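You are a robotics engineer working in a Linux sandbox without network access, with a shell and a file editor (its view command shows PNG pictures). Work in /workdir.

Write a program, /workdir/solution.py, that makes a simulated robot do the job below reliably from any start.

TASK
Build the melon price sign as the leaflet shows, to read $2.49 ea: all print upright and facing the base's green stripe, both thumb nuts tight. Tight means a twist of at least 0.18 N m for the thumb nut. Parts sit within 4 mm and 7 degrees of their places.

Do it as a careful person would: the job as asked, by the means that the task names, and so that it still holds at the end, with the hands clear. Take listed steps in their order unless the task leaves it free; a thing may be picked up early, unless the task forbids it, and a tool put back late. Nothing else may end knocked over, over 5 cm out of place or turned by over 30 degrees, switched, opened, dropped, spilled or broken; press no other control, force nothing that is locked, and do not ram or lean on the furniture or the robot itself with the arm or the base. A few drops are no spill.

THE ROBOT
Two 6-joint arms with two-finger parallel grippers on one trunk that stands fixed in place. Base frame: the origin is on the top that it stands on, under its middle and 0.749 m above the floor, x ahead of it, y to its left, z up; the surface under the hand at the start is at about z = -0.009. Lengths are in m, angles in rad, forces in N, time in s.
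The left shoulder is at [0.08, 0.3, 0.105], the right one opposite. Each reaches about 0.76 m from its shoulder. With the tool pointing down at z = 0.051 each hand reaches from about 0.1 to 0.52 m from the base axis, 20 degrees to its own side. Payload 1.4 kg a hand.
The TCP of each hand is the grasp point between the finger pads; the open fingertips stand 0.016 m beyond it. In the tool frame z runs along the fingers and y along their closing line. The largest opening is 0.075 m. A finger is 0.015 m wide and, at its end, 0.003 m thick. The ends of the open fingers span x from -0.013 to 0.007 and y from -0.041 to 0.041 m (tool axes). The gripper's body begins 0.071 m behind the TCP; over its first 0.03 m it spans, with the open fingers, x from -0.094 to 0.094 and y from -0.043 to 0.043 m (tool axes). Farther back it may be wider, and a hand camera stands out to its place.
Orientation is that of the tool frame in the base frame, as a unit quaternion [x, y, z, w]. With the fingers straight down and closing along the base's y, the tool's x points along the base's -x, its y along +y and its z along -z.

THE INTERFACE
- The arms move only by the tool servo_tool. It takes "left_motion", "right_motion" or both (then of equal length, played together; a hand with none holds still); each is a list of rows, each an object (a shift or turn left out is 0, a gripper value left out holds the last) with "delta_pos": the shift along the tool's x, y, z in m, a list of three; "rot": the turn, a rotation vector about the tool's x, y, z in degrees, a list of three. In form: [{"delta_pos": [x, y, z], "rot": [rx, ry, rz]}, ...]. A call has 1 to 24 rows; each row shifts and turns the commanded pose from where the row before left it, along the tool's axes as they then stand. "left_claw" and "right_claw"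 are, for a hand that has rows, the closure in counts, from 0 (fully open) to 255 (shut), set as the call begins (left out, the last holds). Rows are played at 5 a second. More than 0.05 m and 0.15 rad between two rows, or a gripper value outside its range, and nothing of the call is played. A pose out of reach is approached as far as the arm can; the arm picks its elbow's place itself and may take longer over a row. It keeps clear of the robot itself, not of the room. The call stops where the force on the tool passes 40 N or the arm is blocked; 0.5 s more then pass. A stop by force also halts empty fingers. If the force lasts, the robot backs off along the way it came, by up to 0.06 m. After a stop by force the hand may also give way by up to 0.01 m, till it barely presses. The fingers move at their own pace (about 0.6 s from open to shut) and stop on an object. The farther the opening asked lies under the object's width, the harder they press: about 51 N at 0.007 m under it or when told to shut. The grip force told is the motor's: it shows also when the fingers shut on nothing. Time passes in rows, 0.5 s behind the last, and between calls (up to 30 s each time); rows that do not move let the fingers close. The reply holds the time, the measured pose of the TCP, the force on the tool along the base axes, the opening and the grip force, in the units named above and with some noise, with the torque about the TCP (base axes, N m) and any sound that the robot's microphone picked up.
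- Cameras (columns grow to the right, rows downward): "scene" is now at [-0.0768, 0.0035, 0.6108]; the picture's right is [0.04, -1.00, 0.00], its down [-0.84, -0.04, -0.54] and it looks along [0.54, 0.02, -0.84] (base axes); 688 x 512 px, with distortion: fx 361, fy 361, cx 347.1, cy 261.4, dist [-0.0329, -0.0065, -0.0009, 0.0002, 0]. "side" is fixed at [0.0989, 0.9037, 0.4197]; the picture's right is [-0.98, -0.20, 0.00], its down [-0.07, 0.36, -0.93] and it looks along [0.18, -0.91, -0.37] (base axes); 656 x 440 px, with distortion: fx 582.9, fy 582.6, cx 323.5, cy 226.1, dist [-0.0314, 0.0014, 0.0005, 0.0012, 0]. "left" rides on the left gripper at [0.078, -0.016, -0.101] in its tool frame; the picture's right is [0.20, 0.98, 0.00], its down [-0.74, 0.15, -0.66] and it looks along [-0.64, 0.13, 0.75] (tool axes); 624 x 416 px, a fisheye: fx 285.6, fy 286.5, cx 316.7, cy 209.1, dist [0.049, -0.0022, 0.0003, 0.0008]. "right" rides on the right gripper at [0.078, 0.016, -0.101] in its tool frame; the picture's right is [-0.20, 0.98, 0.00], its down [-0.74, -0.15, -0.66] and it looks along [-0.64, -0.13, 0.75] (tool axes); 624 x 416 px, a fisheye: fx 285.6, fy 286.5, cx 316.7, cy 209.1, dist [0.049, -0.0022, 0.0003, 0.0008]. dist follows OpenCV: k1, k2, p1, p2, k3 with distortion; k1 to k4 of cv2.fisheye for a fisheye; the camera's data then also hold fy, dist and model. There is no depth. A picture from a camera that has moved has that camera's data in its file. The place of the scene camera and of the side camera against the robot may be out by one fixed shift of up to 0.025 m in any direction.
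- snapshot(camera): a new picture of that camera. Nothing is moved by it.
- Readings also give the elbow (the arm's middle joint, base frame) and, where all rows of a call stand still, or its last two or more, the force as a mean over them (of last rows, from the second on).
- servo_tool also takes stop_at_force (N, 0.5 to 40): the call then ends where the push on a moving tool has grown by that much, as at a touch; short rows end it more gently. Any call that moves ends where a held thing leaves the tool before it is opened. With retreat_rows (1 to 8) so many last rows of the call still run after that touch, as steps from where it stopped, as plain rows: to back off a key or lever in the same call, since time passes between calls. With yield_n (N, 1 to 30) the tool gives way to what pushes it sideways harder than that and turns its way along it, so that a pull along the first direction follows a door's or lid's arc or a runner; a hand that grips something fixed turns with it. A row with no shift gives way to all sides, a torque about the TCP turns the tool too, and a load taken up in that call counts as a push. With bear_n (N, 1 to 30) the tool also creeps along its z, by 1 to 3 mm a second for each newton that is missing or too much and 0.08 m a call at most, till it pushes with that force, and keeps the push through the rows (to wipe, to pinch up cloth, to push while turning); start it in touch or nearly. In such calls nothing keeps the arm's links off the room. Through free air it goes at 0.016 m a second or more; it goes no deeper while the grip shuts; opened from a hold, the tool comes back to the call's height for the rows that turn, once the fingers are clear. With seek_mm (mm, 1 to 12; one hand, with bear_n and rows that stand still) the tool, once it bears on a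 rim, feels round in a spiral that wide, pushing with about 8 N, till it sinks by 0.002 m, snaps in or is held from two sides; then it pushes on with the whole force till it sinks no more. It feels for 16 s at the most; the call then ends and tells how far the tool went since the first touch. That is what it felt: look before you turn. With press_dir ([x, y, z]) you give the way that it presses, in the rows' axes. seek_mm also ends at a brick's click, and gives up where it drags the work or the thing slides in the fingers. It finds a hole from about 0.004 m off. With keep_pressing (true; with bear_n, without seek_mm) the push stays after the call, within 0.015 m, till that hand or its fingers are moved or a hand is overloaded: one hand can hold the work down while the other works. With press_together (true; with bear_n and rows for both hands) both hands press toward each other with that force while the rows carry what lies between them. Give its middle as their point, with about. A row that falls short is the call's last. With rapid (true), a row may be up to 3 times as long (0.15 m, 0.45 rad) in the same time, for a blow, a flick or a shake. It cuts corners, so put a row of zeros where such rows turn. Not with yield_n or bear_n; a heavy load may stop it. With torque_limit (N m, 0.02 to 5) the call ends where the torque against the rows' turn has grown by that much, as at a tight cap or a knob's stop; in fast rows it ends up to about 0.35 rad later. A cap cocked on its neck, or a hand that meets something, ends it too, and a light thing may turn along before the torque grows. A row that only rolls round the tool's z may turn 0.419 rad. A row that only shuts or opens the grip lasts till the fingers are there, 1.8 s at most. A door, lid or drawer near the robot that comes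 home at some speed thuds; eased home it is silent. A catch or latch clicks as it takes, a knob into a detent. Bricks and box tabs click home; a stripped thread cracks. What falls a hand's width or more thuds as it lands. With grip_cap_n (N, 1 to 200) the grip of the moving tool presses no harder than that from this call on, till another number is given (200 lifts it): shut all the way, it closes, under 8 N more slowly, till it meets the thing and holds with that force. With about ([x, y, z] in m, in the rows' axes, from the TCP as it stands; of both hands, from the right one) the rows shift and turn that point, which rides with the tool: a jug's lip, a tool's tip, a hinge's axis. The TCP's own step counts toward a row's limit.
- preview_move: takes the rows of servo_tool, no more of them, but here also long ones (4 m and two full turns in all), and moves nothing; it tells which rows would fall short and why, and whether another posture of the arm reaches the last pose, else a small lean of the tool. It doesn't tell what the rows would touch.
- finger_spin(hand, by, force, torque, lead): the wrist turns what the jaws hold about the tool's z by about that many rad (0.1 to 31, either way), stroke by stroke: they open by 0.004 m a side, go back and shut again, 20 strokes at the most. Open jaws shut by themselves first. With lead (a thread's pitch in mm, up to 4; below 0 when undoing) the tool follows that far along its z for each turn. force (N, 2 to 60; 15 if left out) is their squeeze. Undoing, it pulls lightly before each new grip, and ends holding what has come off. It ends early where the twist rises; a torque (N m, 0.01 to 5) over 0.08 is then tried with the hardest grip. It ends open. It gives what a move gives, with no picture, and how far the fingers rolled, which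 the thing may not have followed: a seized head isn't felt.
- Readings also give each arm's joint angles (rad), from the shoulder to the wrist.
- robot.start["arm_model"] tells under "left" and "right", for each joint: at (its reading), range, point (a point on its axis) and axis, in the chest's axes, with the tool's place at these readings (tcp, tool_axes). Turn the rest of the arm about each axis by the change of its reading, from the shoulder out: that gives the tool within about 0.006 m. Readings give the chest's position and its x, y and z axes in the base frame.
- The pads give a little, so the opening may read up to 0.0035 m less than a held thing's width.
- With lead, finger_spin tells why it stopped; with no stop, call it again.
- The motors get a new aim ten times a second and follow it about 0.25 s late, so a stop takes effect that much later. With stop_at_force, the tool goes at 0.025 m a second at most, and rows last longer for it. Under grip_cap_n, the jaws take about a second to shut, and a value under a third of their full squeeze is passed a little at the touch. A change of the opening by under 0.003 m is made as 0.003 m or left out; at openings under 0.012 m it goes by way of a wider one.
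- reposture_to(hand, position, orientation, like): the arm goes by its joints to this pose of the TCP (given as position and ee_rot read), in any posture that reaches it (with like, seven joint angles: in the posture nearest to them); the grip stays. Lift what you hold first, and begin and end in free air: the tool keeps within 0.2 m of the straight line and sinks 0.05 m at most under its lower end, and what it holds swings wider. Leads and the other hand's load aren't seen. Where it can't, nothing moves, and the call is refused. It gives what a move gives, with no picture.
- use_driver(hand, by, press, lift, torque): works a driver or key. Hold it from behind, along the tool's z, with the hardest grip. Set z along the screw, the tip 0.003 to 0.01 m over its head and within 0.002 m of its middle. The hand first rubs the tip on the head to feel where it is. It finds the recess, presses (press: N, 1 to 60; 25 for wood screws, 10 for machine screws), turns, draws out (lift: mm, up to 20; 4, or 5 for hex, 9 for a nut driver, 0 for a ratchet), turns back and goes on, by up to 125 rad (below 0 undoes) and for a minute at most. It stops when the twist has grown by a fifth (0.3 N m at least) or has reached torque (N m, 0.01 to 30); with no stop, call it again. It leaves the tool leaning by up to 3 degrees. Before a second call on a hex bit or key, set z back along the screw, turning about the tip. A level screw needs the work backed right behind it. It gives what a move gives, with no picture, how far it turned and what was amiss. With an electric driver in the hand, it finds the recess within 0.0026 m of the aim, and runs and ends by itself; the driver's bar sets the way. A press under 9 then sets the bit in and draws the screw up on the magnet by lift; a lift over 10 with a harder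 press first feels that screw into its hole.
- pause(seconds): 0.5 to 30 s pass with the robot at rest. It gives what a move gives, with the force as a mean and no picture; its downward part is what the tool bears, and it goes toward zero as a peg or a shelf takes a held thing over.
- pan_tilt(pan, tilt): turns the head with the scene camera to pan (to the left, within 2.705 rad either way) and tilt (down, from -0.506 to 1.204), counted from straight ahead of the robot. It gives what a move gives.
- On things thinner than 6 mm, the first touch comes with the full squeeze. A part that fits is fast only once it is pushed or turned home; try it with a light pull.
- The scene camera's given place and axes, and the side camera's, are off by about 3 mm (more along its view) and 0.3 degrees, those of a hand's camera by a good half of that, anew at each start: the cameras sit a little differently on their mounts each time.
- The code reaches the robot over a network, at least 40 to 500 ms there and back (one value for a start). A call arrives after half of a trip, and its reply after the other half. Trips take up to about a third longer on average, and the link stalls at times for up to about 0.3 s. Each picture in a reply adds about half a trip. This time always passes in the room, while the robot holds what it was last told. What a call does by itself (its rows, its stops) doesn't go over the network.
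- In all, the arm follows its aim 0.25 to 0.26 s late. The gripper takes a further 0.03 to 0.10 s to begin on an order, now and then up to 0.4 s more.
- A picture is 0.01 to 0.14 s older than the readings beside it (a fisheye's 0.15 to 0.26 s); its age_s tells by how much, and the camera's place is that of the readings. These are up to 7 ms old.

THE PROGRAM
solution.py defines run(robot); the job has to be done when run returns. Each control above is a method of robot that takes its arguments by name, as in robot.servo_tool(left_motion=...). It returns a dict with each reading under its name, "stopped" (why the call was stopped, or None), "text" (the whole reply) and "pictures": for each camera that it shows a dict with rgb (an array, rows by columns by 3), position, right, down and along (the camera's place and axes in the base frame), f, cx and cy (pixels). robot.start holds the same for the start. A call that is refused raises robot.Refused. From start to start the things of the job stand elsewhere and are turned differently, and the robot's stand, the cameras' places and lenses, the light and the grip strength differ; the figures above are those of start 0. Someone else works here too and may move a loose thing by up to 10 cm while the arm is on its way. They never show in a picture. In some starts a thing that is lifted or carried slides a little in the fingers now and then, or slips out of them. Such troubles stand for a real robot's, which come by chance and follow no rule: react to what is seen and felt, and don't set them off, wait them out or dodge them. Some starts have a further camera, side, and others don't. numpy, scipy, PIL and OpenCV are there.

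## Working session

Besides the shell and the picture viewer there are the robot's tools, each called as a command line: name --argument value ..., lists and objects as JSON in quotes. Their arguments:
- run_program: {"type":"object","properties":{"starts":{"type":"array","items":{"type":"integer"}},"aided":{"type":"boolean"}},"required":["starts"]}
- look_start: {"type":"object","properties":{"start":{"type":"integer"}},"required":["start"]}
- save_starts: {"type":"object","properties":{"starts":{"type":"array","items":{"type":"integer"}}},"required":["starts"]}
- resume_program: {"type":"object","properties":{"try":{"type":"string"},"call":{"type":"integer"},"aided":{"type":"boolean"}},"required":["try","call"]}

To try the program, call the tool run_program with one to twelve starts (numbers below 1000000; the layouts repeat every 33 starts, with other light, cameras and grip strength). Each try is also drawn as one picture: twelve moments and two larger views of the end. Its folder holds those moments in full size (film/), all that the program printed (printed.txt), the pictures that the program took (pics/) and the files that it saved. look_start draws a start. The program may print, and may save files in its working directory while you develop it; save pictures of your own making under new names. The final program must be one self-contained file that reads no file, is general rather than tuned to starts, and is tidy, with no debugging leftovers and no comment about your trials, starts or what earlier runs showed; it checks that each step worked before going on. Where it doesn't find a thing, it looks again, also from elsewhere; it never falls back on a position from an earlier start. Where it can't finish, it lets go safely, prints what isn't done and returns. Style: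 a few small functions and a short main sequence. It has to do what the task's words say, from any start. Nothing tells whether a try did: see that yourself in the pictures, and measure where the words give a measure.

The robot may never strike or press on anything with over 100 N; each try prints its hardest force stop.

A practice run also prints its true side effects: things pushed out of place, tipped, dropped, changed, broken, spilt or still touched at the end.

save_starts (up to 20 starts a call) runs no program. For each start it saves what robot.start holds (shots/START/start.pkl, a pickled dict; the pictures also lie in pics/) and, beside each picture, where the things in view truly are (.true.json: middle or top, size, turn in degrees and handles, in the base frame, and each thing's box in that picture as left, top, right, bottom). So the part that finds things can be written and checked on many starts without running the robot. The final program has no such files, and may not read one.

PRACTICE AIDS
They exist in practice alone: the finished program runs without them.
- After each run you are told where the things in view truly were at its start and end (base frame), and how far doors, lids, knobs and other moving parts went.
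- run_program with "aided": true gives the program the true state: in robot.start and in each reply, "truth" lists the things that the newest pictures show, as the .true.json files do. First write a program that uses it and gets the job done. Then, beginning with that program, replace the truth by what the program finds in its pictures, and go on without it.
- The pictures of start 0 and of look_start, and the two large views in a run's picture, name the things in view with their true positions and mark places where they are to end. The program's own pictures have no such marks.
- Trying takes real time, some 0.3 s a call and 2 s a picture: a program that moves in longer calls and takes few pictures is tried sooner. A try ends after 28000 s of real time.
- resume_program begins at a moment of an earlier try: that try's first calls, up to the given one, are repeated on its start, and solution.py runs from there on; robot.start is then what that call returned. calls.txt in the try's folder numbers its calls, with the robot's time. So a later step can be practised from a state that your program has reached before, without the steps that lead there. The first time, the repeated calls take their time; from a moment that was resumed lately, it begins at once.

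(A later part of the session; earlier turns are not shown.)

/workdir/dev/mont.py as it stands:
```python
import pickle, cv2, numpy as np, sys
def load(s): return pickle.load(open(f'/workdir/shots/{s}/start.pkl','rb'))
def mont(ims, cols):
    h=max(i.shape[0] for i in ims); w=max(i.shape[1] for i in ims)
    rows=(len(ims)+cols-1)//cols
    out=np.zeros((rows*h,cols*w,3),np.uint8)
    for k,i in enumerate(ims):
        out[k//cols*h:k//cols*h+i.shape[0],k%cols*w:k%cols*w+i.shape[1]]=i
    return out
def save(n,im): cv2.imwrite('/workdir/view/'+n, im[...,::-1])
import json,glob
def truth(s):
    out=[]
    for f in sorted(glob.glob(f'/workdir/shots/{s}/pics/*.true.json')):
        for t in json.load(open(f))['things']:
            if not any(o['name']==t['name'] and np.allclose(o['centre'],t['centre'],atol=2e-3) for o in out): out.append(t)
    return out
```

View /workdir/view/a.png

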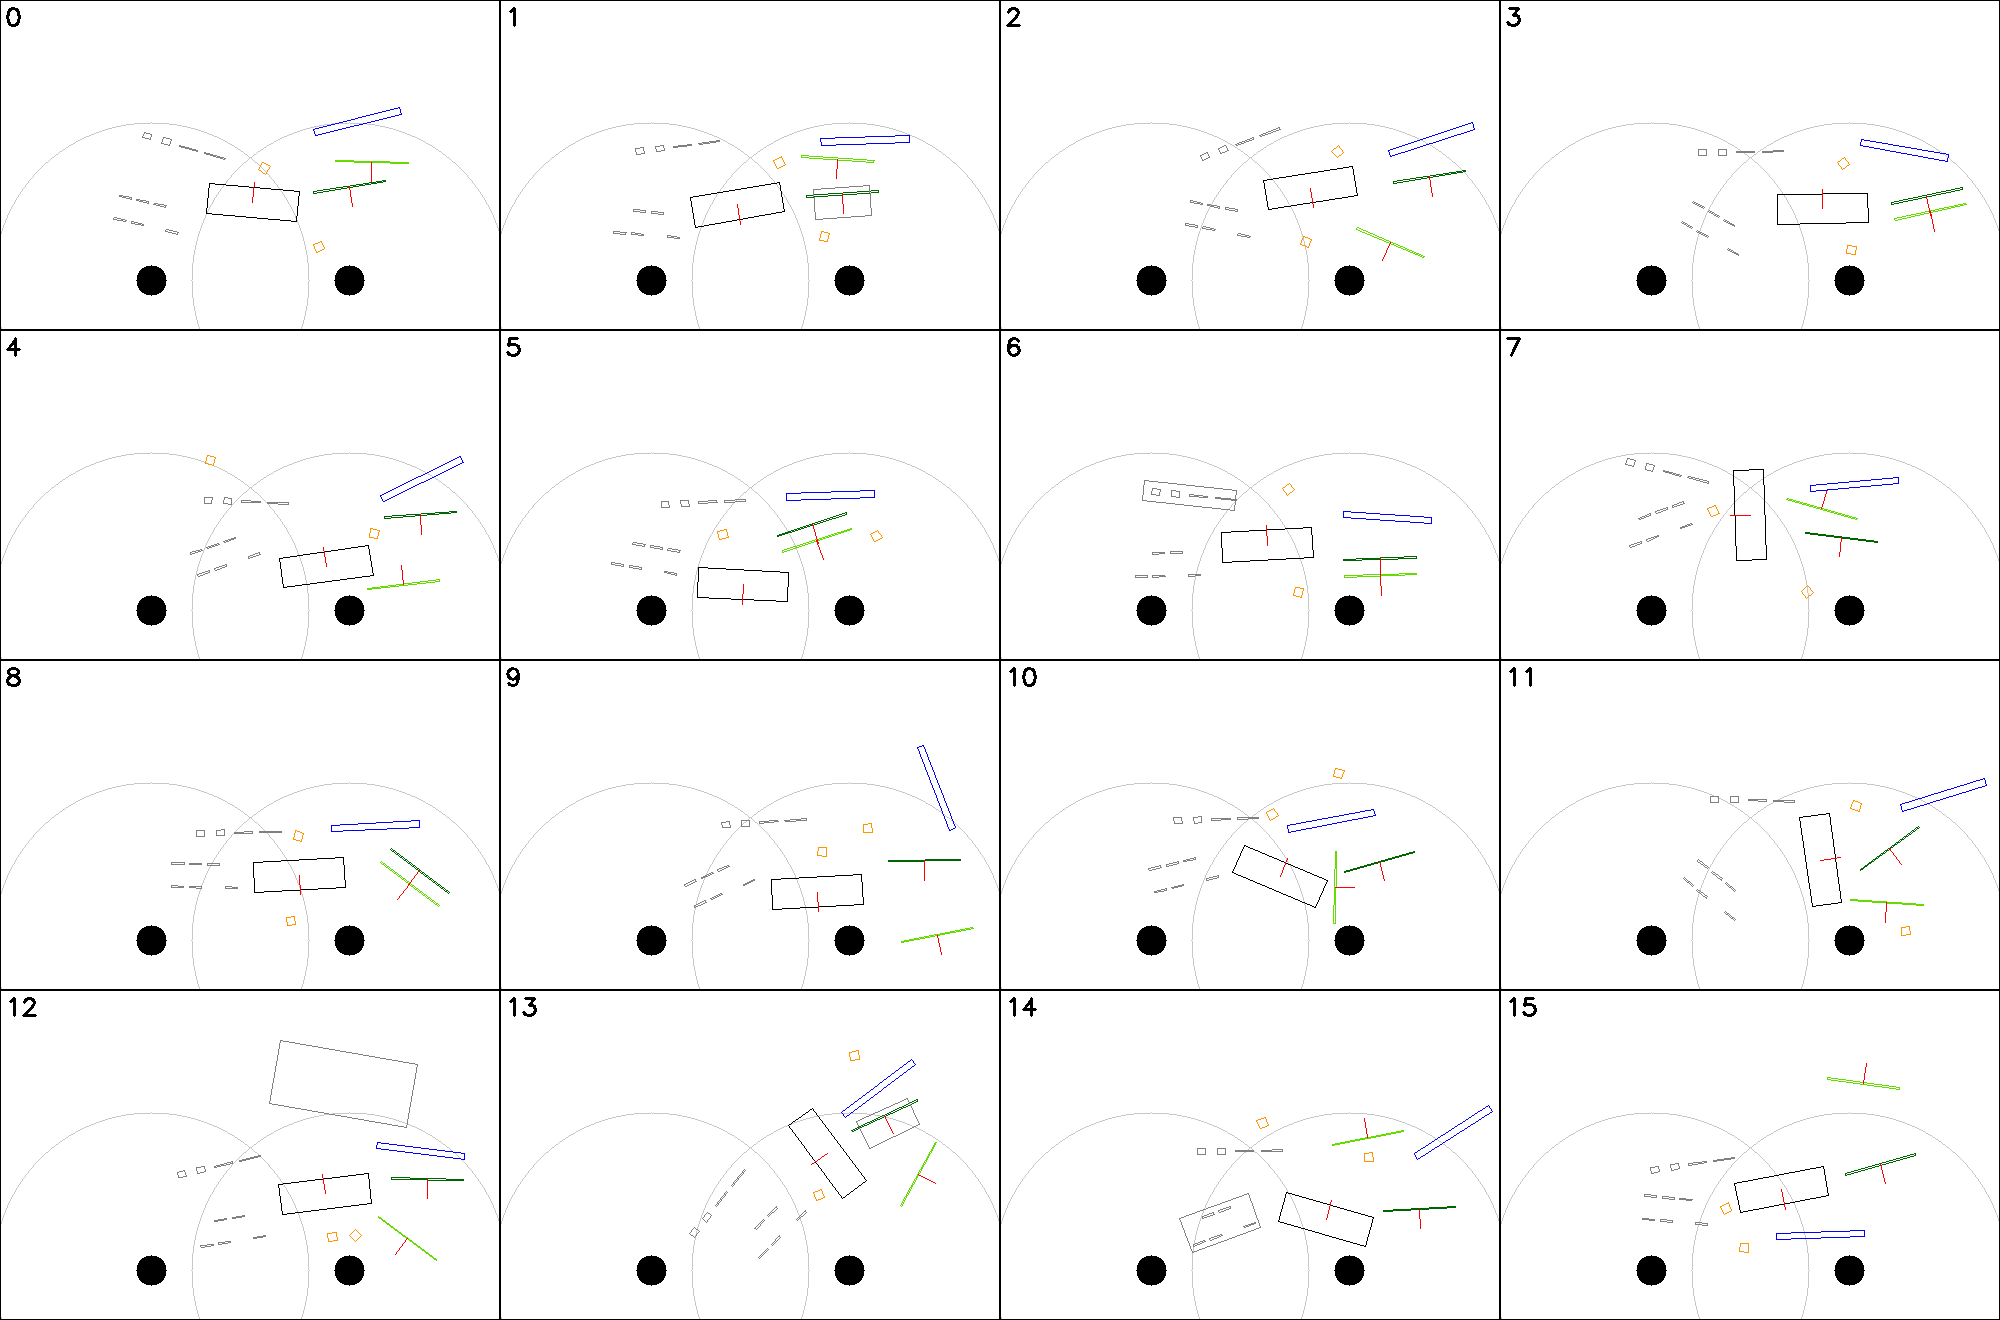

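View /workdir/view/b.png

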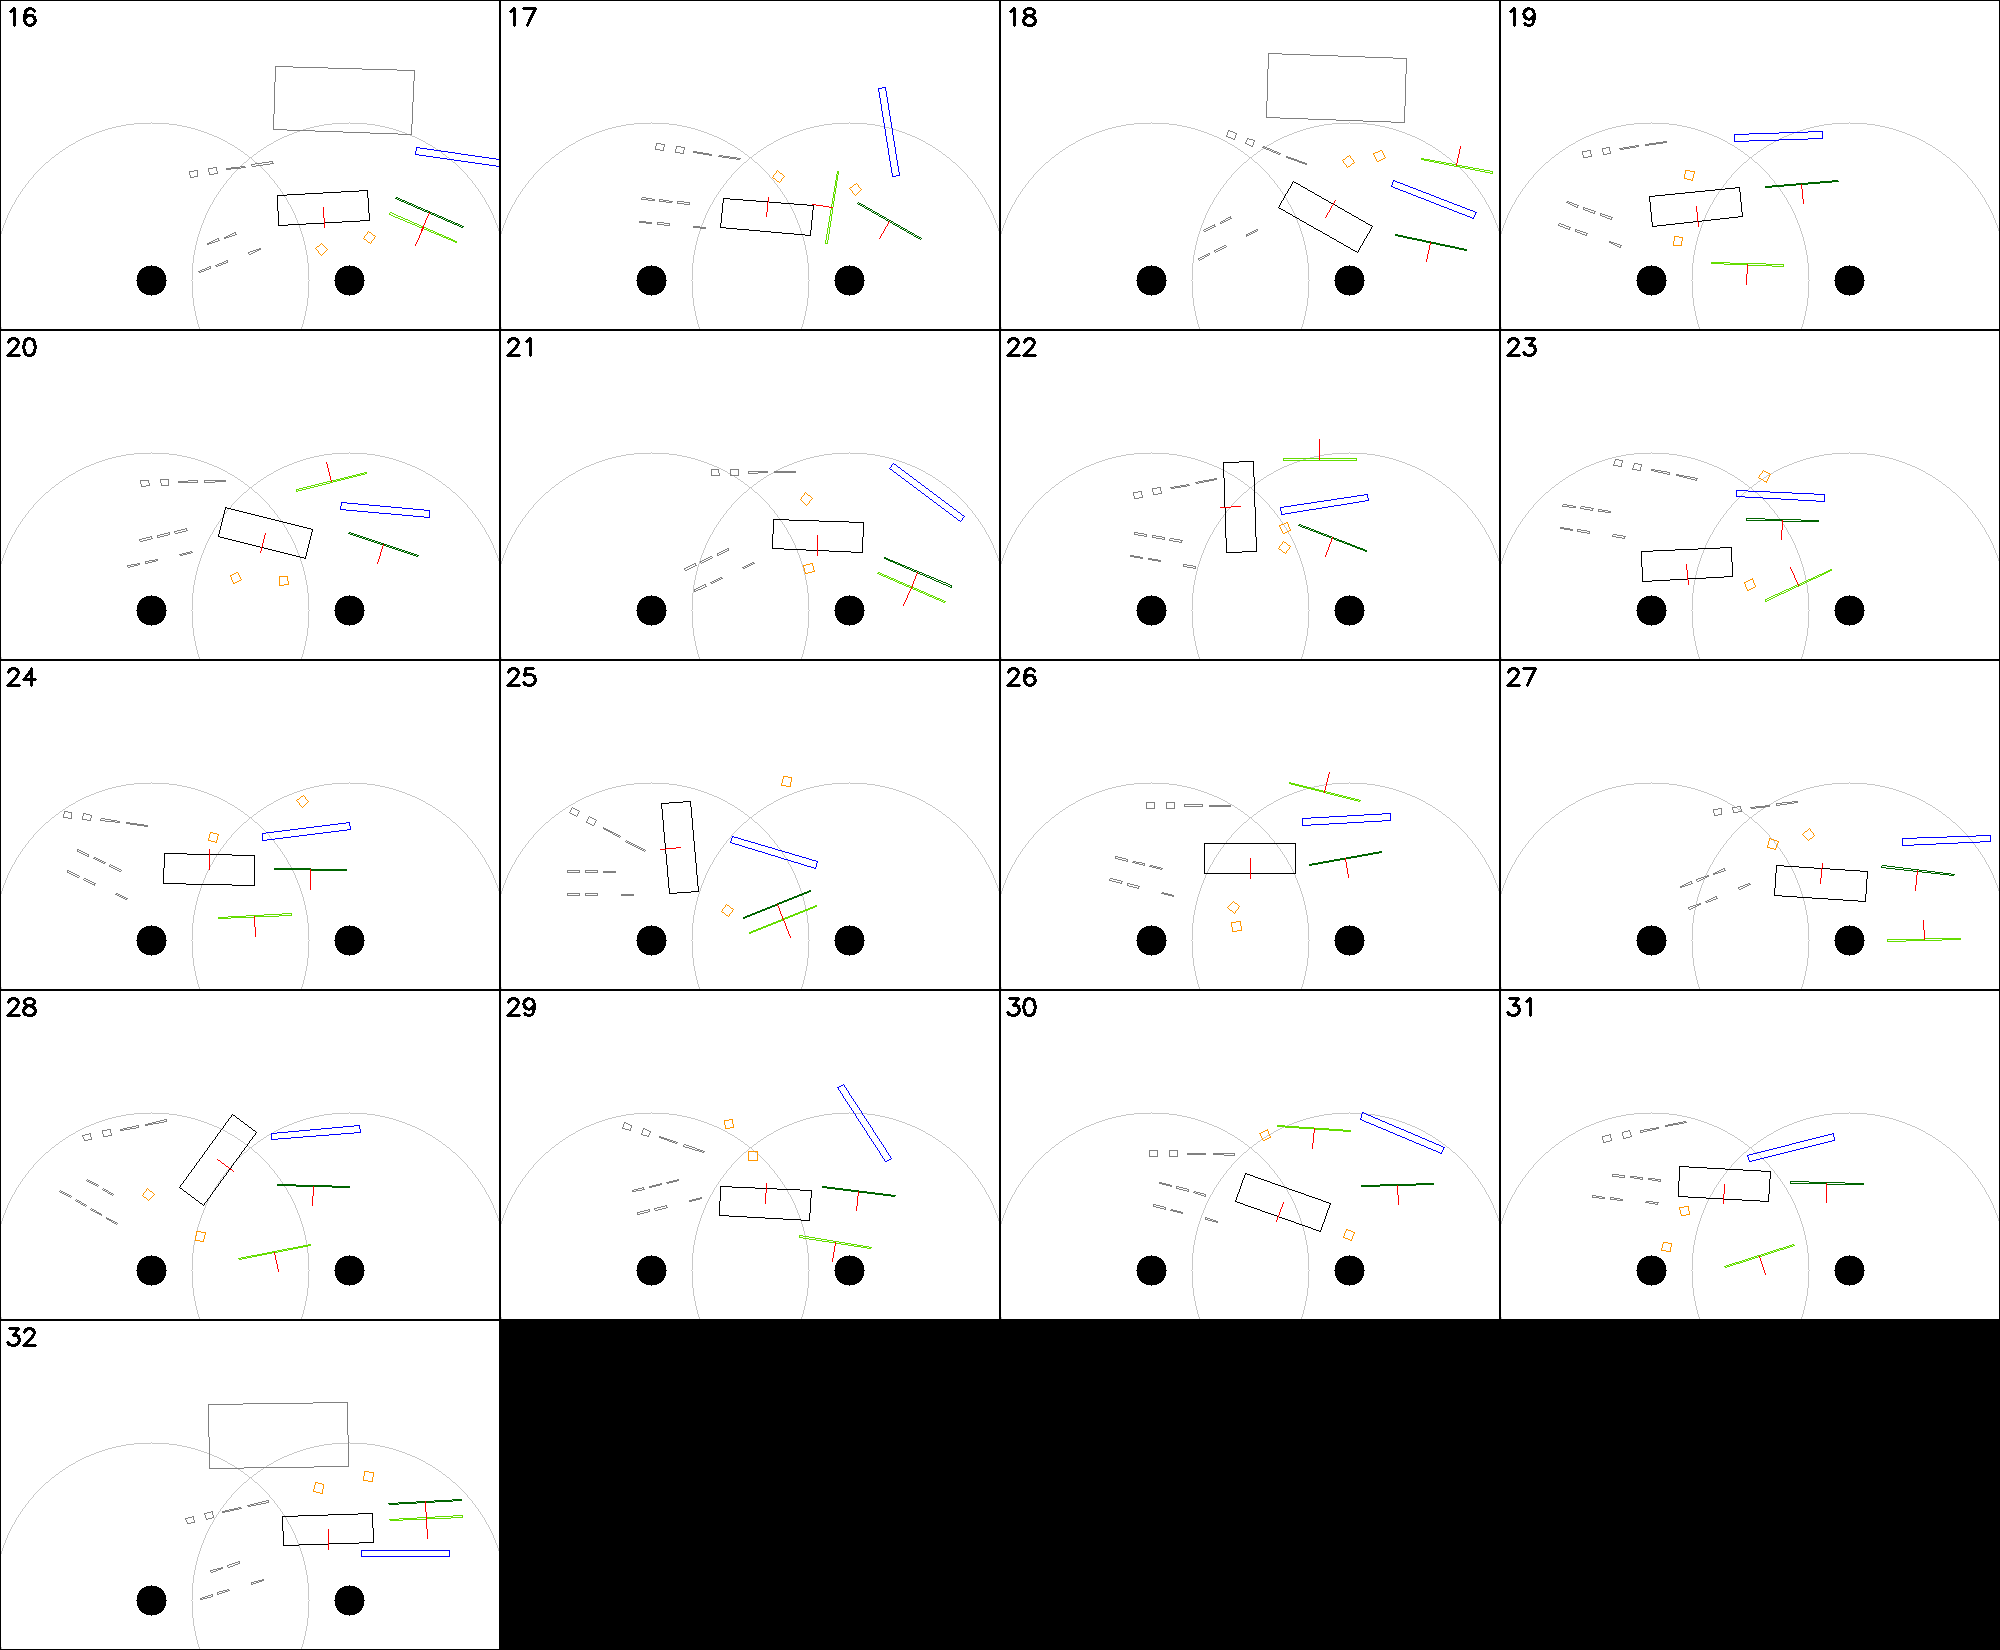

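look_start --start 1

```text
time: 0.0
left_position: [0.3985, 0.295, 0.151]
left_ee_rot: [0.0, 1.0, -0.005, -0.004]
left_contact_force: [0.3, -0.5, 0.5]
left_wrist_torque: [0.0, 0.0, -0.03]
left_grip_width: 0.075
left_finger_force: 0.0
left_joint angles: [0.009, 0.457, 0.0, 1.157, 1.532, 1.56, 0.009]
left_elbow: [0.197, 0.299, 0.342]
right_position: [0.3965, -0.2949, 0.1186]
right_ee_rot: [0.001, 1.0, 0.004, -0.018]
right_contact_force: [0.1, 0.6, -0.2]
right_wrist_torque: [0.0, 0.01, -0.03]
right_grip_width: 0.075
right_finger_force: 0.0
right_joint angles: [0.01, 0.461, 0.0, 1.288, 1.429, 1.564, 0.012]
right_elbow: [0.197, -0.299, 0.342]
chest position: [-0.0001, -0.0001, 0.1049]
chest axes: [[1.0, 0.0, 0.0], [0.0, 1.0, 0.0], [0.0, 0.0, 1.0]]
pictures: runs/003_start1/pics/000_scene.png, runs/003_start1/pics/000_right.png, runs/003_start1/pics/000_left.png, runs/003_start1/pics/000_side.png
```

View /workdir/runs/003_start1/pics/000_side.png

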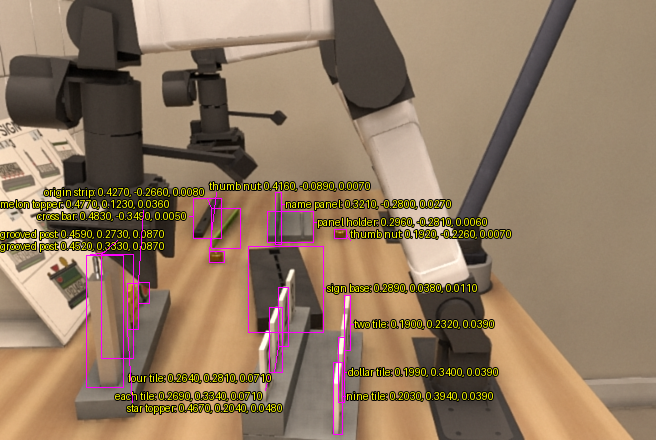

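```bash
cd /workdir; cat > dev/kin0.py <<'E'
import sys; sys.path.insert(0,'dev')
from mont import *
from scipy.spatial.transform import Rotation as Rot
np.set_printoptions(precision=5,suppress=True,linewidth=150)
for side in('left','right'):
  acc=[]
  for s in range(40):
    m=load(s)['arm_model'][side]
    q=np.array([0,0,0,np.pi/2,np.pi/2,np.pi/2,0])
    P=np.array(m['point']);A=np.array(m['axis']);tcp=np.array(m['tcp']);R=np.array(m['tool_axes']).T
    for j in range(7):
        if j==2: continue
        r=Rot.from_rotvec(A[j]/np.linalg.norm(A[j])*(q[j]-m['at'][j])).as_matrix()
        p=P[j].copy()
        P[j+1:]=(P[j+1:]-p)@r.T+p;A[j+1:]=A[j+1:]@r.T;tcp=r@(tcp-p)+p;R=r@R
    acc.append(np.vstack([P,A,tcp,R]))
  print(np.mean(acc,0),np.std(acc,0).max())
E
python3 dev/kin0.py
```

```text
[[ 0.06     0.3     -0.0409 ]
 [ 0.08     0.29999 -0.     ]
 [ 0.08     0.29999 -0.     ]
 [ 0.07999  0.29997  0.26403]
 [ 0.32498  0.29997  0.32403]
 [ 0.36449  0.3      0.25003]
 [ 0.32499  0.29999  0.21473]
 [ 0.       0.      -1.     ]
 [ 0.       1.00002  0.     ]
 [ 0.       0.       0.     ]
 [ 0.       1.00002 -0.     ]
 [ 0.       1.00002 -0.     ]
 [ 1.      -0.      -0.00001]
 [ 0.00001 -0.00001  1.     ]
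 [ 0.28099  0.3      0.08373]
 [-1.      -0.      -0.00001]
 [ 0.       1.00003  0.00001]
 [ 0.00001  0.00001 -1.     ]] 9.006203058861891e-05
[[ 0.06    -0.3     -0.0409 ]
 [ 0.08    -0.29998 -0.     ]
 [ 0.08    -0.29998 -0.     ]
 [ 0.07998 -0.29998  0.26404]
 [ 0.32498 -0.29998  0.32404]
 [ 0.36448 -0.29999  0.25002]
 [ 0.32498 -0.3      0.21473]
 [ 0.       0.       1.     ]
 [ 0.00001  1.00003  0.     ]
 [ 0.       0.       0.     ]
 [ 0.00001  1.00003 -0.     ]
 [ 0.00001  1.00003  0.     ]
 [-1.       0.00001  0.00001]
 [ 0.00001  0.00002 -1.     ]
 [ 0.28098 -0.3      0.08374]
 [-1.00001 -0.       0.00001]
 [-0.00001  1.00003  0.00002]
 [-0.00001  0.      -1.     ]] 9.105724289566078e-05
```

```bash
cd /workdir; cat > dev/k1.py <<'E'
import numpy as np, pickle, time
from scipy.spatial.transform import Rotation as Rot
np.set_printoptions(precision=4,suppress=True,linewidth=170)
DOWN=np.diag([-1.,1,-1])
SIDE={'left':1,'right':-1}
def rot(v): return Rot.from_rotvec(v).as_matrix()
def rx(a): return rot([a,0,0])
def ry(a): return rot([0,a,0])
def rz(a): return rot([0,0,a])
def pose(p=(0,0,0),R=np.eye(3)):
    T=np.eye(4);T[:3,:3]=R;T[:3,3]=p;return T
def inv(T): return np.linalg.inv(T)
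def canon(h,q):
    s=SIDE[h]; return np.array([-s*q[0],q[1],q[3],q[4],s*(q[5]-np.pi/2),s*q[6]])
def fk(h,a):
    T=pose([.06,.3*SIDE[h],.105],rz(a[0]))@pose([.02,0,0],ry(a[1]))@pose([0,0,.264],ry(a[2]-np.pi/2))@pose([.245,0,.06],ry(a[3]-np.pi/2))@pose([0,0,-.074],rx(a[4])@rz(a[5]))
    return T@pose([-.044,0,-.1663],DOWN)
def ik(h,T):
    R=T[:3,:3];W=T[:3,3]-R@[.044,0,.1663]-[.06,.3*SIDE[h],.105]
    a1=np.arctan2(W[1],W[0]);M=rz(-a1)@R@DOWN
    ph=np.arctan2(M[0,2],M[2,2]);a5=-np.arcsin(M[1,2]);a6=np.arctan2(M[1,0],M[1,1])
    r=np.hypot(W[0],W[1])-.02+.074*np.sin(ph);z=W[2]+.074*np.cos(ph)
    L=np.hypot(.245,.06);b=np.arccos(np.clip((r*r+z*z-.264**2-L*L)/(2*.264*L),-1,1))
    a2=np.arctan2(r,z)-np.arctan2(L*np.sin(b),.264+L*np.cos(b));a3=b+np.arctan2(.06,.245)
    return np.array([a1,a2,a3,ph+np.pi-a2-a3,a5,a6])
def read(r,h): return pose(r[h+'_position'],Rot.from_quat(r[h+'_ee_rot']).as_matrix())
def row(A,B):
    D=inv(A)@B
    return {'delta_pos':D[:3,3].tolist(),'rot':np.degrees(Rot.from_matrix(D[:3,:3]).as_rotvec()).tolist()}
def err(A,B):
    return np.r_[(B[:3,3]-A[:3,3])*1000,np.degrees(Rot.from_matrix(B[:3,:3]@A[:3,:3].T).as_rotvec())].round(2)
E
cat > dev/p1.py <<'E'
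def run(robot):
    log=[]
    print([k for k in dir(robot) if not k.startswith('_')])
    cmd={h:read(robot.start,h) for h in SIDE}
    def go(h,a,**kw):
        a0=ik(h,cmd[h]);n=1
        while True:
            Ts=[cmd[h]]+[fk(h,a0+(a-a0)*(i+1)/n) for i in range(n)]
            rows=[row(A,B) for A,B in zip(Ts,Ts[1:])]
            if max(np.linalg.norm(r['delta_pos']) for r in rows)<.04 and max(np.linalg.norm(r['rot']) for r in rows)<8: break
            n+=1
        for i in range(0,n,24):
            t=time.time();r=robot.servo_tool(**{h+'_motion':rows[i:i+24]},**kw)
        cmd[h]=Ts[-1]
        print(h,'n',n,'real',round(time.time()-t,2),'t',r['time'],r['stopped'],list(r['pictures']),'err',err(cmd[h],read(r,h)),'dq',np.degrees(canon(h,r[h+'_joint angles'])-a).round(2),r[h+'_contact_force'])
        return r
    def snap(h):
        t=time.time();r=robot.snapshot(camera=h);log.append(r);print('snap',round(time.time()-t,2),r.get('time'),list(r['pictures']));return r
    for h in SIDE:
        print(ik(h,cmd[h]),canon(h,robot.start[h+'_joint angles']))
        r=go(h,np.array([0,.1,1.2,1.45,0,0]))
    print(r['text']); print(list(r))
    r=snap('left');print(r['text']);print(list(r))
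    snap('right')
    h='right'
    a=np.array([0.3,.1,1.2,1.45,0,0]);go(h,a)
    for i in range(3): go(h,a)
    for i in range(6):
        go(h,ik(h,pose([0,0,.002])@cmd[h]))
    for i in range(8):
        go(h,ik(h,pose([0,0,-.002])@cmd[h]))
    for i in range(8):
        go(h,ik(h,pose([0,-0.002,0])@cmd[h]))
    for i in range(8):
        go(h,ik(h,pose([0.002,0,0])@cmd[h]))
    print(robot.preview_move(right_motion=[{'delta_pos':[0,0,-.3]}]))
    for a1 in(0.9,):
        go(h,np.array([a1,.1,1.2,1.45,0,0]));snap(h)
        go(h,np.array([a1,.3,1.4,1.4,0,0]));snap(h)
        go(h,np.array([a1,.3,1.4,1.4,0,-.9]));snap(h)
        go(h,np.array([a1,.3,1.4,1.4,0,.7]),right_claw=255);snap(h)
    snap('side');snap('scene')
    pickle.dump(log,open('log.pkl','wb'))
E
cat dev/k1.py dev/p1.py > solution.py
```

```text
(no output)
```

run_program --starts '[1]' --aided true

```text
start 1: the program ran to its end; ended at 46 s after 49 calls; force stops 0; side effects: none; picture: runs/004_start1/film.png
truly, at the start (base frame, m): sign base middle [0.289, 0.038, 0.011], turned -80.0 degrees; nine tile middle [0.203, 0.394, 0.039], turned -95.0 degrees; dollar tile middle [0.199, 0.34, 0.039], turned -95.0 degrees; two tile middle [0.19, 0.232, 0.039], turned -95.0 degrees; each tile middle [0.269, 0.334, 0.071], turned -95.0 degrees; four tile middle [0.264, 0.281, 0.071], turned -95.0 degrees; grooved post middle [0.452, 0.333, 0.087], turned -83.0 degrees; grooved post middle [0.459, 0.273, 0.087], turned -83.0 degrees; origin strip middle [0.427, -0.266, 0.008], turned -94.0 degrees; name panel middle [0.321, -0.28, 0.027], turned -86.0 degrees; cross bar middle [0.483, -0.349, 0.005], turned 92.0 degrees; melon topper middle [0.477, 0.123, 0.036], turned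 -83.0 degrees; star topper middle [0.467, 0.204, 0.048], turned -83.0 degrees; thumb nut middle [0.192, -0.226, 0.007], turned -101.0 degrees; thumb nut middle [0.416, -0.089, 0.007], turned 27.0 degrees; panel holder middle [0.296, -0.281, 0.006], turned -86.0 degrees
truly, at the end (base frame, m): sign base middle [0.289, 0.038, 0.011], turned -80.0 degrees; nine tile middle [0.203, 0.394, 0.039], turned -95.0 degrees; dollar tile middle [0.199, 0.34, 0.039], turned -95.0 degrees; two tile middle [0.19, 0.232, 0.039], turned -95.0 degrees; each tile middle [0.269, 0.334, 0.071], turned -95.0 degrees; four tile middle [0.264, 0.281, 0.071], turned -95.0 degrees; grooved post middle [0.452, 0.333, 0.087], turned -83.0 degrees; grooved post middle [0.459, 0.273, 0.087], turned -83.0 degrees; origin strip middle [0.427, -0.266, 0.008], turned -94.0 degrees; name panel middle [0.321, -0.28, 0.027], turned -86.0 degrees; cross bar middle [0.483, -0.349, 0.005], turned 92.0 degrees; melon topper middle [0.477, 0.123, 0.036], turned -83.0 degrees; star topper middle [0.467, 0.204, 0.048], turned -83.0 degrees; thumb nut middle [0.192, -0.226, 0.007], turned -101.0 degrees; thumb nut middle [0.416, -0.089, 0.007], turned 27.0 degrees; three tile middle [0.26, 0.227, 0.071], turned -95.0 degrees
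 0.005, 0.068], 'yaw': -95.0, 'tilt': 0, 'foot_top_z': [0.005, 0.073]}, {'name': 'each tile', 'centre': [0.269, 0.334, 0.071], 'size': [0.037, 0.005, 0.068], 'yaw': -95.0, 'tilt': 0, 'foot_top_z': [0.037, 0.105]}, {'name': 'four tile', 'centre': [0.264, 0.281, 0.071], 'size': [0.037, 0.005, 0.068], 'yaw': -95.0, 'tilt': 0, 'foot_top_z': [0.037, 0.105]}, {'name': 'grooved post', 'centre': [0.452, 0.333, 0.087], 'size': [0.024, 0.018, 0.166], 'yaw': -83.0, 'tilt': 0, 'foot_top_z': [0.004, 0.17]}, {'name': 'grooved post', 'centre': [0.459, 0.273, 0.087], 'size': [0.024, 0.018, 0.166], 'yaw': -83.0, 'tilt': 0, 'foot_top_z': [0.004, 0.17]}, {'name': 'origin strip', 'centre': [0.427, -0.266, 0.008], 'size': [0.22, 0.004, 0.018], 'yaw': -94.0, 'tilt': 0, 'foot_top_z': [-0.001, 0.017]}, {'name': 'name panel', 'centre': [0.321, -0.28, 0.027], 'size': [0.22, 0.004, 0.047], 'yaw': -86.0, 'tilt': 0, 'foot_top_z': [0.003, 0.05]}, {'name': 'cross bar', 'centre': [0.483, -0.349, 0.005], 'size': [0.268, 0.02, 0.012], 'yaw': 92.0, 'tilt': 0, 'foot_top_z': [-0.001, 0.011]}, {'name': 'melon topper', 'centre': [0.477, 0.123, 0.036], 'size': [0.064, 0.004, 0.044], 'yaw': -83.0, 'tilt': 0, 'foot_top_z': [0.014, 0.058]}, {'name': 'star topper', 'centre': [0.467, 0.204, 0.048], 'size': [0.056, 0.004, 0.067], 'yaw': -83.0, 'tilt': 0, 'foot_top_z': [0.014, 0.081]}, {'name': 'thumb nut', 'centre': [0.192, -0.226, 0.007], 'size': [0.026, 0.026, 0.015], 'yaw': -101.0, 'tilt': 0, 'foot_top_z': [-0.001, 0.014]}, {'name': 'thumb nut', 'centre': [0.416, -0.089, 0.007], 'size': [0.026, 0.026, 0.015], 'yaw': 27.0, 'tilt': 0, 'foot_top_z': [-0.001, 0.014]}, {'name': 'three tile', 'centre': [0.26, 0.227, 0.071], 'size': [0.037, 0.005, 0.068], 'yaw': -95.0, 'tilt': 0, 'foot_top_z': [0.037, 0.105]}], 'pictures':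 {}}
right n 6 real 1.23 t 37.0 None [] err [ 4.09  2.56 -1.33  0.32  0.15  0.27] dq [-0.46  0.74 -0.46 -0.46  0.62  0.57] [0.4, -0.1, -0.2]
snap 0.77 None ['right']
right n 3 real 0.92 t 38.6 None [] err [ 0.86 -0.84  6.08  0.62 -0.5   0.13] dq [-0.17 -0.69 -0.69  0.46 -0.01  0.29] [-2.8, -2.2, -1.1]
snap 0.96 None ['right']
right n 7 real 1.51 t 41.2 None [] err [ 0.72 -0.4   2.19  0.08 -0.13  0.23] dq [-0.17 -0.11 -0.4   0.29 -0.01  0.34] [0.4, 0.4, -0.2]
snap 0.72 None ['right']
right n 12 real 2.23 t 44.7 None [] err [-0.97 -0.02  2.15 -0.06  0.06 -0.38] dq [ 0.06  0.   -0.4   0.46 -0.01 -0.52] [0.6, 0.5, 0.8]
snap 1.02 None ['right']
snap 0.7 None ['side']
snap 0.68 None ['scene']
```

```bash
cd /workdir; ls runs/004_start1 runs/004_start1/*/ | head -70; cut -c1-330 runs/004_start1/printed.txt; head -5 runs/004_start1/calls.txt | cut -c1-300
```

```text
runs/004_start1:
calls.txt
film
film.png
log.pkl
pics
printed.txt
solution.py

runs/004_start1/film/:
00_0s.png
01_6s.png
02_11s.png
03_17s.png
04_22s.png
05_28s.png
06_28s.png
07_33s.png
08_39s.png
09_45s.png
10_46s.png
11_46s.png

runs/004_start1/pics/:
000_left.json
000_left.png
000_right.json
000_right.png
000_scene.json
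000_scene.png
000_side.json
000_side.png
003_left.json
003_left.png
004_right.json
004_right.png
047_right.json
047_right.png
050_right.json
050_right.png
052_right.json
052_right.png
055_right.json
055_right.png
056_side.json
056_side.png
057_scene.json
057_scene.png
['Refused', 'start']
[-0.0087  0.4594  1.1549  1.5353 -0.0101  0.0087] [-0.009   0.457   1.157   1.532  -0.0108  0.009 ]
left n 3 real 0.94 t 1.2 None [] err [ 1.68 -2.   -3.23 -0.34  0.42 -0.07] dq [-0.17  0.34  0.23 -0.17 -0.27  0.17] [-0.3, -0.8, -0.5]
[ 0.0095  0.4607  1.288   1.4288  0.0084 -0.0114] [ 0.01    0.461   1.288   1.429   0.0068 -0.012 ]
right n 4 real 1.11 t 2.8 None [] err [ 1.28  3.   -5.83  0.34  0.65  0.07] dq [ 0.29  0.29  1.03 -0.69  0.27 -0.4 ] [0.1, 0.6, 0.2]
time: 2.8
left_position: [0.379, 0.2978, 0.2489]
left_ee_rot: [0.0, 0.982, -0.003, 0.191]
left_contact_force: [0.1, -0.5, -0.6]
left_wrist_torque: [-0.04, 0.02, 0.03]
left_grip_width: 0.075
left_finger_force: 0.1
left_joint angles: [0.003, 0.106, 0.0, 1.204, 1.447, 1.566, 0.003]
left_elbow: [0.108, 0.3001, 0.3679]
right_position: [0.3787, -0.297, 0.2463]
right_ee_rot: [0.0, 0.982, 0.003, 0.189]
right_contact_force: [0.1, 0.6, 0.2]
right_wrist_torque: [0.01, -0.04, -0.08]
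right_grip_width: 0.075
right_finger_force: 0.0
right_joint angles: [0.005, 0.105, 0.0, 1.218, 1.438, 1.566, 0.007]
right_elbow: [0.108, -0.3001, 0.368]
right joints allow a turn about the tool's z of: [2.094, -2.094]
chest position: [-0.0001, -0.0001, 0.1049]
chest axes: [[1.0, 0.0, 0.0], [0.0, 1.0, 0.0], [0.0, 0.0, 1.0]]
['stopped', 'text', 'time', 'left_position', 'left_ee_rot', 'left_contact_force', 'left_wrist_torque', 'left_grip_width', 'left_finger_force', 'left_joint angles', 'left_elbow', 'right_position', 'right_ee_rot', 'right_contact_force', 'right_wrist_torque', 'right_grip_width', 'right_finger_force', 'right_joint angles', 'right_el
snap 0.96 None ['left']
taken
['stopped', 'text', 'taken', 'truth', 'pictures']
snap 0.74 None ['right']
right n 3 real 0.94 t 4.7 None [] err [-0.64  1.4  -4.23  0.13  0.66 -0.02] dq [ 0.11 -0.06  0.92 -0.4   0.27 -0.29] [-1.2, -1.5, -1.7]
right n 1 real 0.58 t 5.6 None [] err [-0.64  1.4  -4.23  0.13  0.66 -0.02] dq [ 0.11 -0.06  0.92 -0.4   0.27 -0.29] [-0.9, -1.1, -2.1]
right n 1 real 0.76 t 6.5 None [] err [-0.64  1.4  -4.23  0.13  0.66 -0.02] dq [ 0.11 -0.06  0.92 -0.4   0.27 -0.29] [-1.5, -0.7, -1.8]
right n 1 real 0.53 t 7.5 None [] err [-0.64  1.4  -4.23  0.13  0.66 -0.02] dq [ 0.11 -0.06  0.92 -0.4   0.27 -0.29] [-0.8, -1.1, -2.2]
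right n 1 real 0.56 t 8.4 None [] err [-0.94  1.2  -0.83  0.46  0.11 -0.09] dq [ 0.   -0.21  0.47 -0.15  0.27 -0.29] [1.8, 0.3, 1.2]
right n 1 real 0.56 t 9.3 None [] err [-1.04  1.   -2.83  0.45  0.23 -0.09] dq [ 0.   -0.48  1.19 -0.71  0.27 -0.29] [-1.8, -0.3, -1.8]
right n 1 real 0.56 t 10.2 None [] err [-1.14  0.9  -1.53  0.39 -0.12 -0.12] dq [-0.   -0.64  1.23 -0.88  0.27 -0.29] [-3.1, -1.2, -3.5]
right n 1 real 0.58 t 11.1 None [] err [-0.44  1.   -1.23  0.54 -0.35 -0.09] dq [-0.   -0.75  1.29 -0.93  0.27 -0.17] [-2.2, -0.1, -3.0]
right n 1 real 0.8 t 12.0 None [] err [-0.34  1.1  -1.23  0.54 -0.35 -0.09] dq [-0.   -0.7   1.24 -1.    0.27 -0.29] [-2.2, -1.1, -2.8]
right n 1 real 0.61 t 12.9 None [] err [-0.54  0.6  -0.33  0.43 -0.23 -0.23] dq [-0.11 -0.55  0.87 -0.61  0.27 -0.17] [-4.8, -1.8, -5.4]
right n 1 real 0.61 t 13.8 None [] err [-0.54  1.1   2.07  0.54 -0.35 -0.09] dq [-0.   -0.24 -0.13 -0.02  0.27 -0.29] [1.2, -0.1, 0.8]
right n 1 real 0.62 t 14.8 None [] err [-0.54  1.1   1.67  0.37 -0.01 -0.12] dq [-0.    0.05 -0.43  0.27  0.27 -0.29] [0.9, 0.6, 1.8]
right n 1 real 0.63 t 15.7 None [] err [-0.14  0.7  -0.43  0.32  0.34 -0.12] dq [-0.11  0.34 -0.37  0.32  0.27 -0.17] [2.8, 1.1, 3.8]
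right n 1 real 0.62 t 16.6 None [] err [ 0.36  1.7  -1.73  0.16  0.66 -0.13] dq [-0.    0.56 -0.3   0.32  0.27 -0.29] [0.8, -0.1, 0.4]
right n 1 real 0.82 t 17.5 None [] err [-0.24  1.3  -1.63  0.16  0.66 -0.13] dq [-0.    0.48 -0.21  0.36  0.27 -0.29] [3.2, 1.3, 2.7]
right n 1 real 1.66 t 18.4 None [] err [-0.14  1.   -1.43  0.16  0.66 -0.13] dq [-0.11  0.46 -0.23  0.34  0.27 -0.29] [1.1, -0.2, 1.3]
right n 1 real 0.62 t 19.3 None [] err [-0.04  1.2  -1.43  0.16  0.66 -0.13] dq [-0.    0.43 -0.17  0.26  0.27 -0.29] [4.9, 0.4, 4.9]
right n 1 real 0.61 t 20.2 None [] err [-0.34  1.1  -1.13  0.16  0.66 -0.13] dq [-0.    0.45 -0.34  0.41  0.27 -0.29] [5.6, 1.9, 4.7]
right n 1 real 0.62 t 21.2 None [] err [-0.04  1.7  -2.03  0.18  0.66 -0.25] dq [ 0.09  0.52 -0.08  0.25  0.13 -0.46] [3.9, 2.7, 3.7]
right n 1 real 0.63 t 22.1 None [] err [ 0.26  2.1  -1.73  0.15  0.54 -0.03] dq [ 0.23  0.54 -0.23  0.26  0.1  -0.52] [2.7, 0.8, 1.8]
right n 1 real 0.8 t 23.0 None [] err [ 0.56  2.5  -1.63  0.06  0.53 -0.16] dq [ 0.32  0.67 -0.37  0.27 -0.04 -0.52] [1.7, 2.0, 1.8]
right n 1 real 0.59 t 23.9 None [] err [ 0.66  2.1  -1.33 -0.14  0.39 -0.21] dq [ 0.29  0.62 -0.45  0.28 -0.18 -0.47] [2.1, 1.3, 3.1]
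right n 1 real 0.61 t 24.8 None [] err [ 1.06  0.6  -1.13 -0.23  0.37 -0.34] dq [ 0.21  0.62 -0.46  0.29 -0.33 -0.36] [3.0, 0.9, 3.1]
right n 1 real 0.61 t 25.8 None [] err [ 1.16  0.6  -1.83 -0.36  0.47 -0.36] dq [ 0.19  0.63 -0.3   0.18 -0.36 -0.37] [1.6, 0.6, 2.2]
right n 1 real 0.6 t 26.7 None [] err [ 1.56  0.9  -1.13 -0.23  0.37 -0.34] dq [ 0.23  0.57 -0.43  0.18 -0.39 -0.43] [2.7, 1.6, 2.9]
right n 1 real 0.6 t 27.6 None [] err [ 1.06  1.4  -1.93 -0.38  0.46 -0.25] dq [ 0.33  0.56 -0.2   0.18 -0.48 -0.5 ] [3.4, 1.4, 2.4]
right n 1 real 0.82 t 28.5 None [] err [-0.84  0.5  -1.83 -0.38  0.46 -0.25] dq [ 0.31  0.24  0.28  0.14 -0.4  -0.47] [0.1, 0.4, 0.1]
right n 1 real 0.59 t 29.4 None [] err [-2.44 -0.2  -2.03 -0.36  0.47 -0.36] dq [ 0.23 -0.21  0.65  0.09 -0.43 -0.45] [-5.3, -1.2, -5.0]
right n 1 real 0.6 t 30.3 None [] err [-3.14 -0.3  -0.83 -0.24  0.26 -0.23] dq [ 0.21 -0.48  0.75  0.04 -0.35 -0.36] [-3.3, 0.5, -2.2]
right n 1 real 0.6 t 31.2 None [] err [-2.44 -0.   -0.63 -0.22  0.12 -0.22] dq [ 0.19 -0.53  0.62 -0.01 -0.39 -0.45] [-3.0, -1.3, -3.4]
right n 1 real 0.76 t 32.1 None [] err [-1.74  0.2  -0.63 -0.2   0.01 -0.22] dq [ 0.28 -0.41  0.44 -0.07 -0.42 -0.42] [-1.9, 0.2, -0.7]
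right n 1 real 0.61 t 33.1 None [] err [-1.54  1.    0.57 -0.17 -0.21 -0.23] dq [ 0.37 -0.46  0.39 -0.14 -0.46 -0.5 ] [-4.3, 0.6, -4.2]
right n 1 real 0.85 t 34.0 None [] err [-1.84  0.2   0.77 -0.04 -0.3  -0.21] dq [ 0.28 -0.57  0.63 -0.21 -0.38 -0.47] [-4.5, -0.7, -4.0]
right n 1 real 0.6 t 34.9 None [] err [-1.34  0.6  -0.33 -0.17 -0.21 -0.23] dq [ 0.26 -0.46  0.64 -0.28 -0.41 -0.49] [-2.2, 0.6, -2.2]
{'stopped': None, 'text': 'right hand would fall short: row 1 (row 1: joint 4 at its end (1 is at the shoulder); short by 0.279 m and 0.0 rad; no clear posture reaches the last pose from here)', 'right hand would fall short': 'row 1 (row 1: joint 4 at its end (1 is at the shoulder); short by 0.279 m and 0.0 rad; no clear posture
right n 6 real 1.23 t 37.0 None [] err [ 4.09  2.56 -1.33  0.32  0.15  0.27] dq [-0.46  0.74 -0.46 -0.46  0.62  0.57] [0.4, -0.1, -0.2]
snap 0.77 None ['right']
right n 3 real 0.92 t 38.6 None [] err [ 0.86 -0.84  6.08  0.62 -0.5   0.13] dq [-0.17 -0.69 -0.69  0.46 -0.01  0.29] [-2.8, -2.2, -1.1]
snap 0.96 None ['right']
right n 7 real 1.51 t 41.2 None [] err [ 0.72 -0.4   2.19  0.08 -0.13  0.23] dq [-0.17 -0.11 -0.4   0.29 -0.01  0.34] [0.4, 0.4, -0.2]
snap 0.72 None ['right']
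right n 12 real 2.23 t 44.7 None [] err [-0.97 -0.02  2.15 -0.06  0.06 -0.38] dq [ 0.06  0.   -0.4   0.46 -0.01 -0.52] [0.6, 0.5, 0.8]
snap 1.02 None ['right']
snap 0.7 None ['side']
snap 0.68 None ['scene']
1 1.2 s servo_tool
2 2.8 s servo_tool
3 3.0 s snapshot
4 3.3 s snapshot
5 4.7 s servo_tool
```

```bash
cd /workdir; python3 -c "
import sys; sys.path.insert(0,'dev')
from mont import *
L=pickle.load(open('runs/004_start1/log.pkl','rb'))
ims=[list(r['pictures'].values())[0]['rgb'] for r in L]
save('a.png',mont([cv2.resize(i,None,fx=1.5,fy=1.5,interpolation=cv2.INTER_CUBIC) for i in ims[:6]],2))
"
```

```text
(no output)
```

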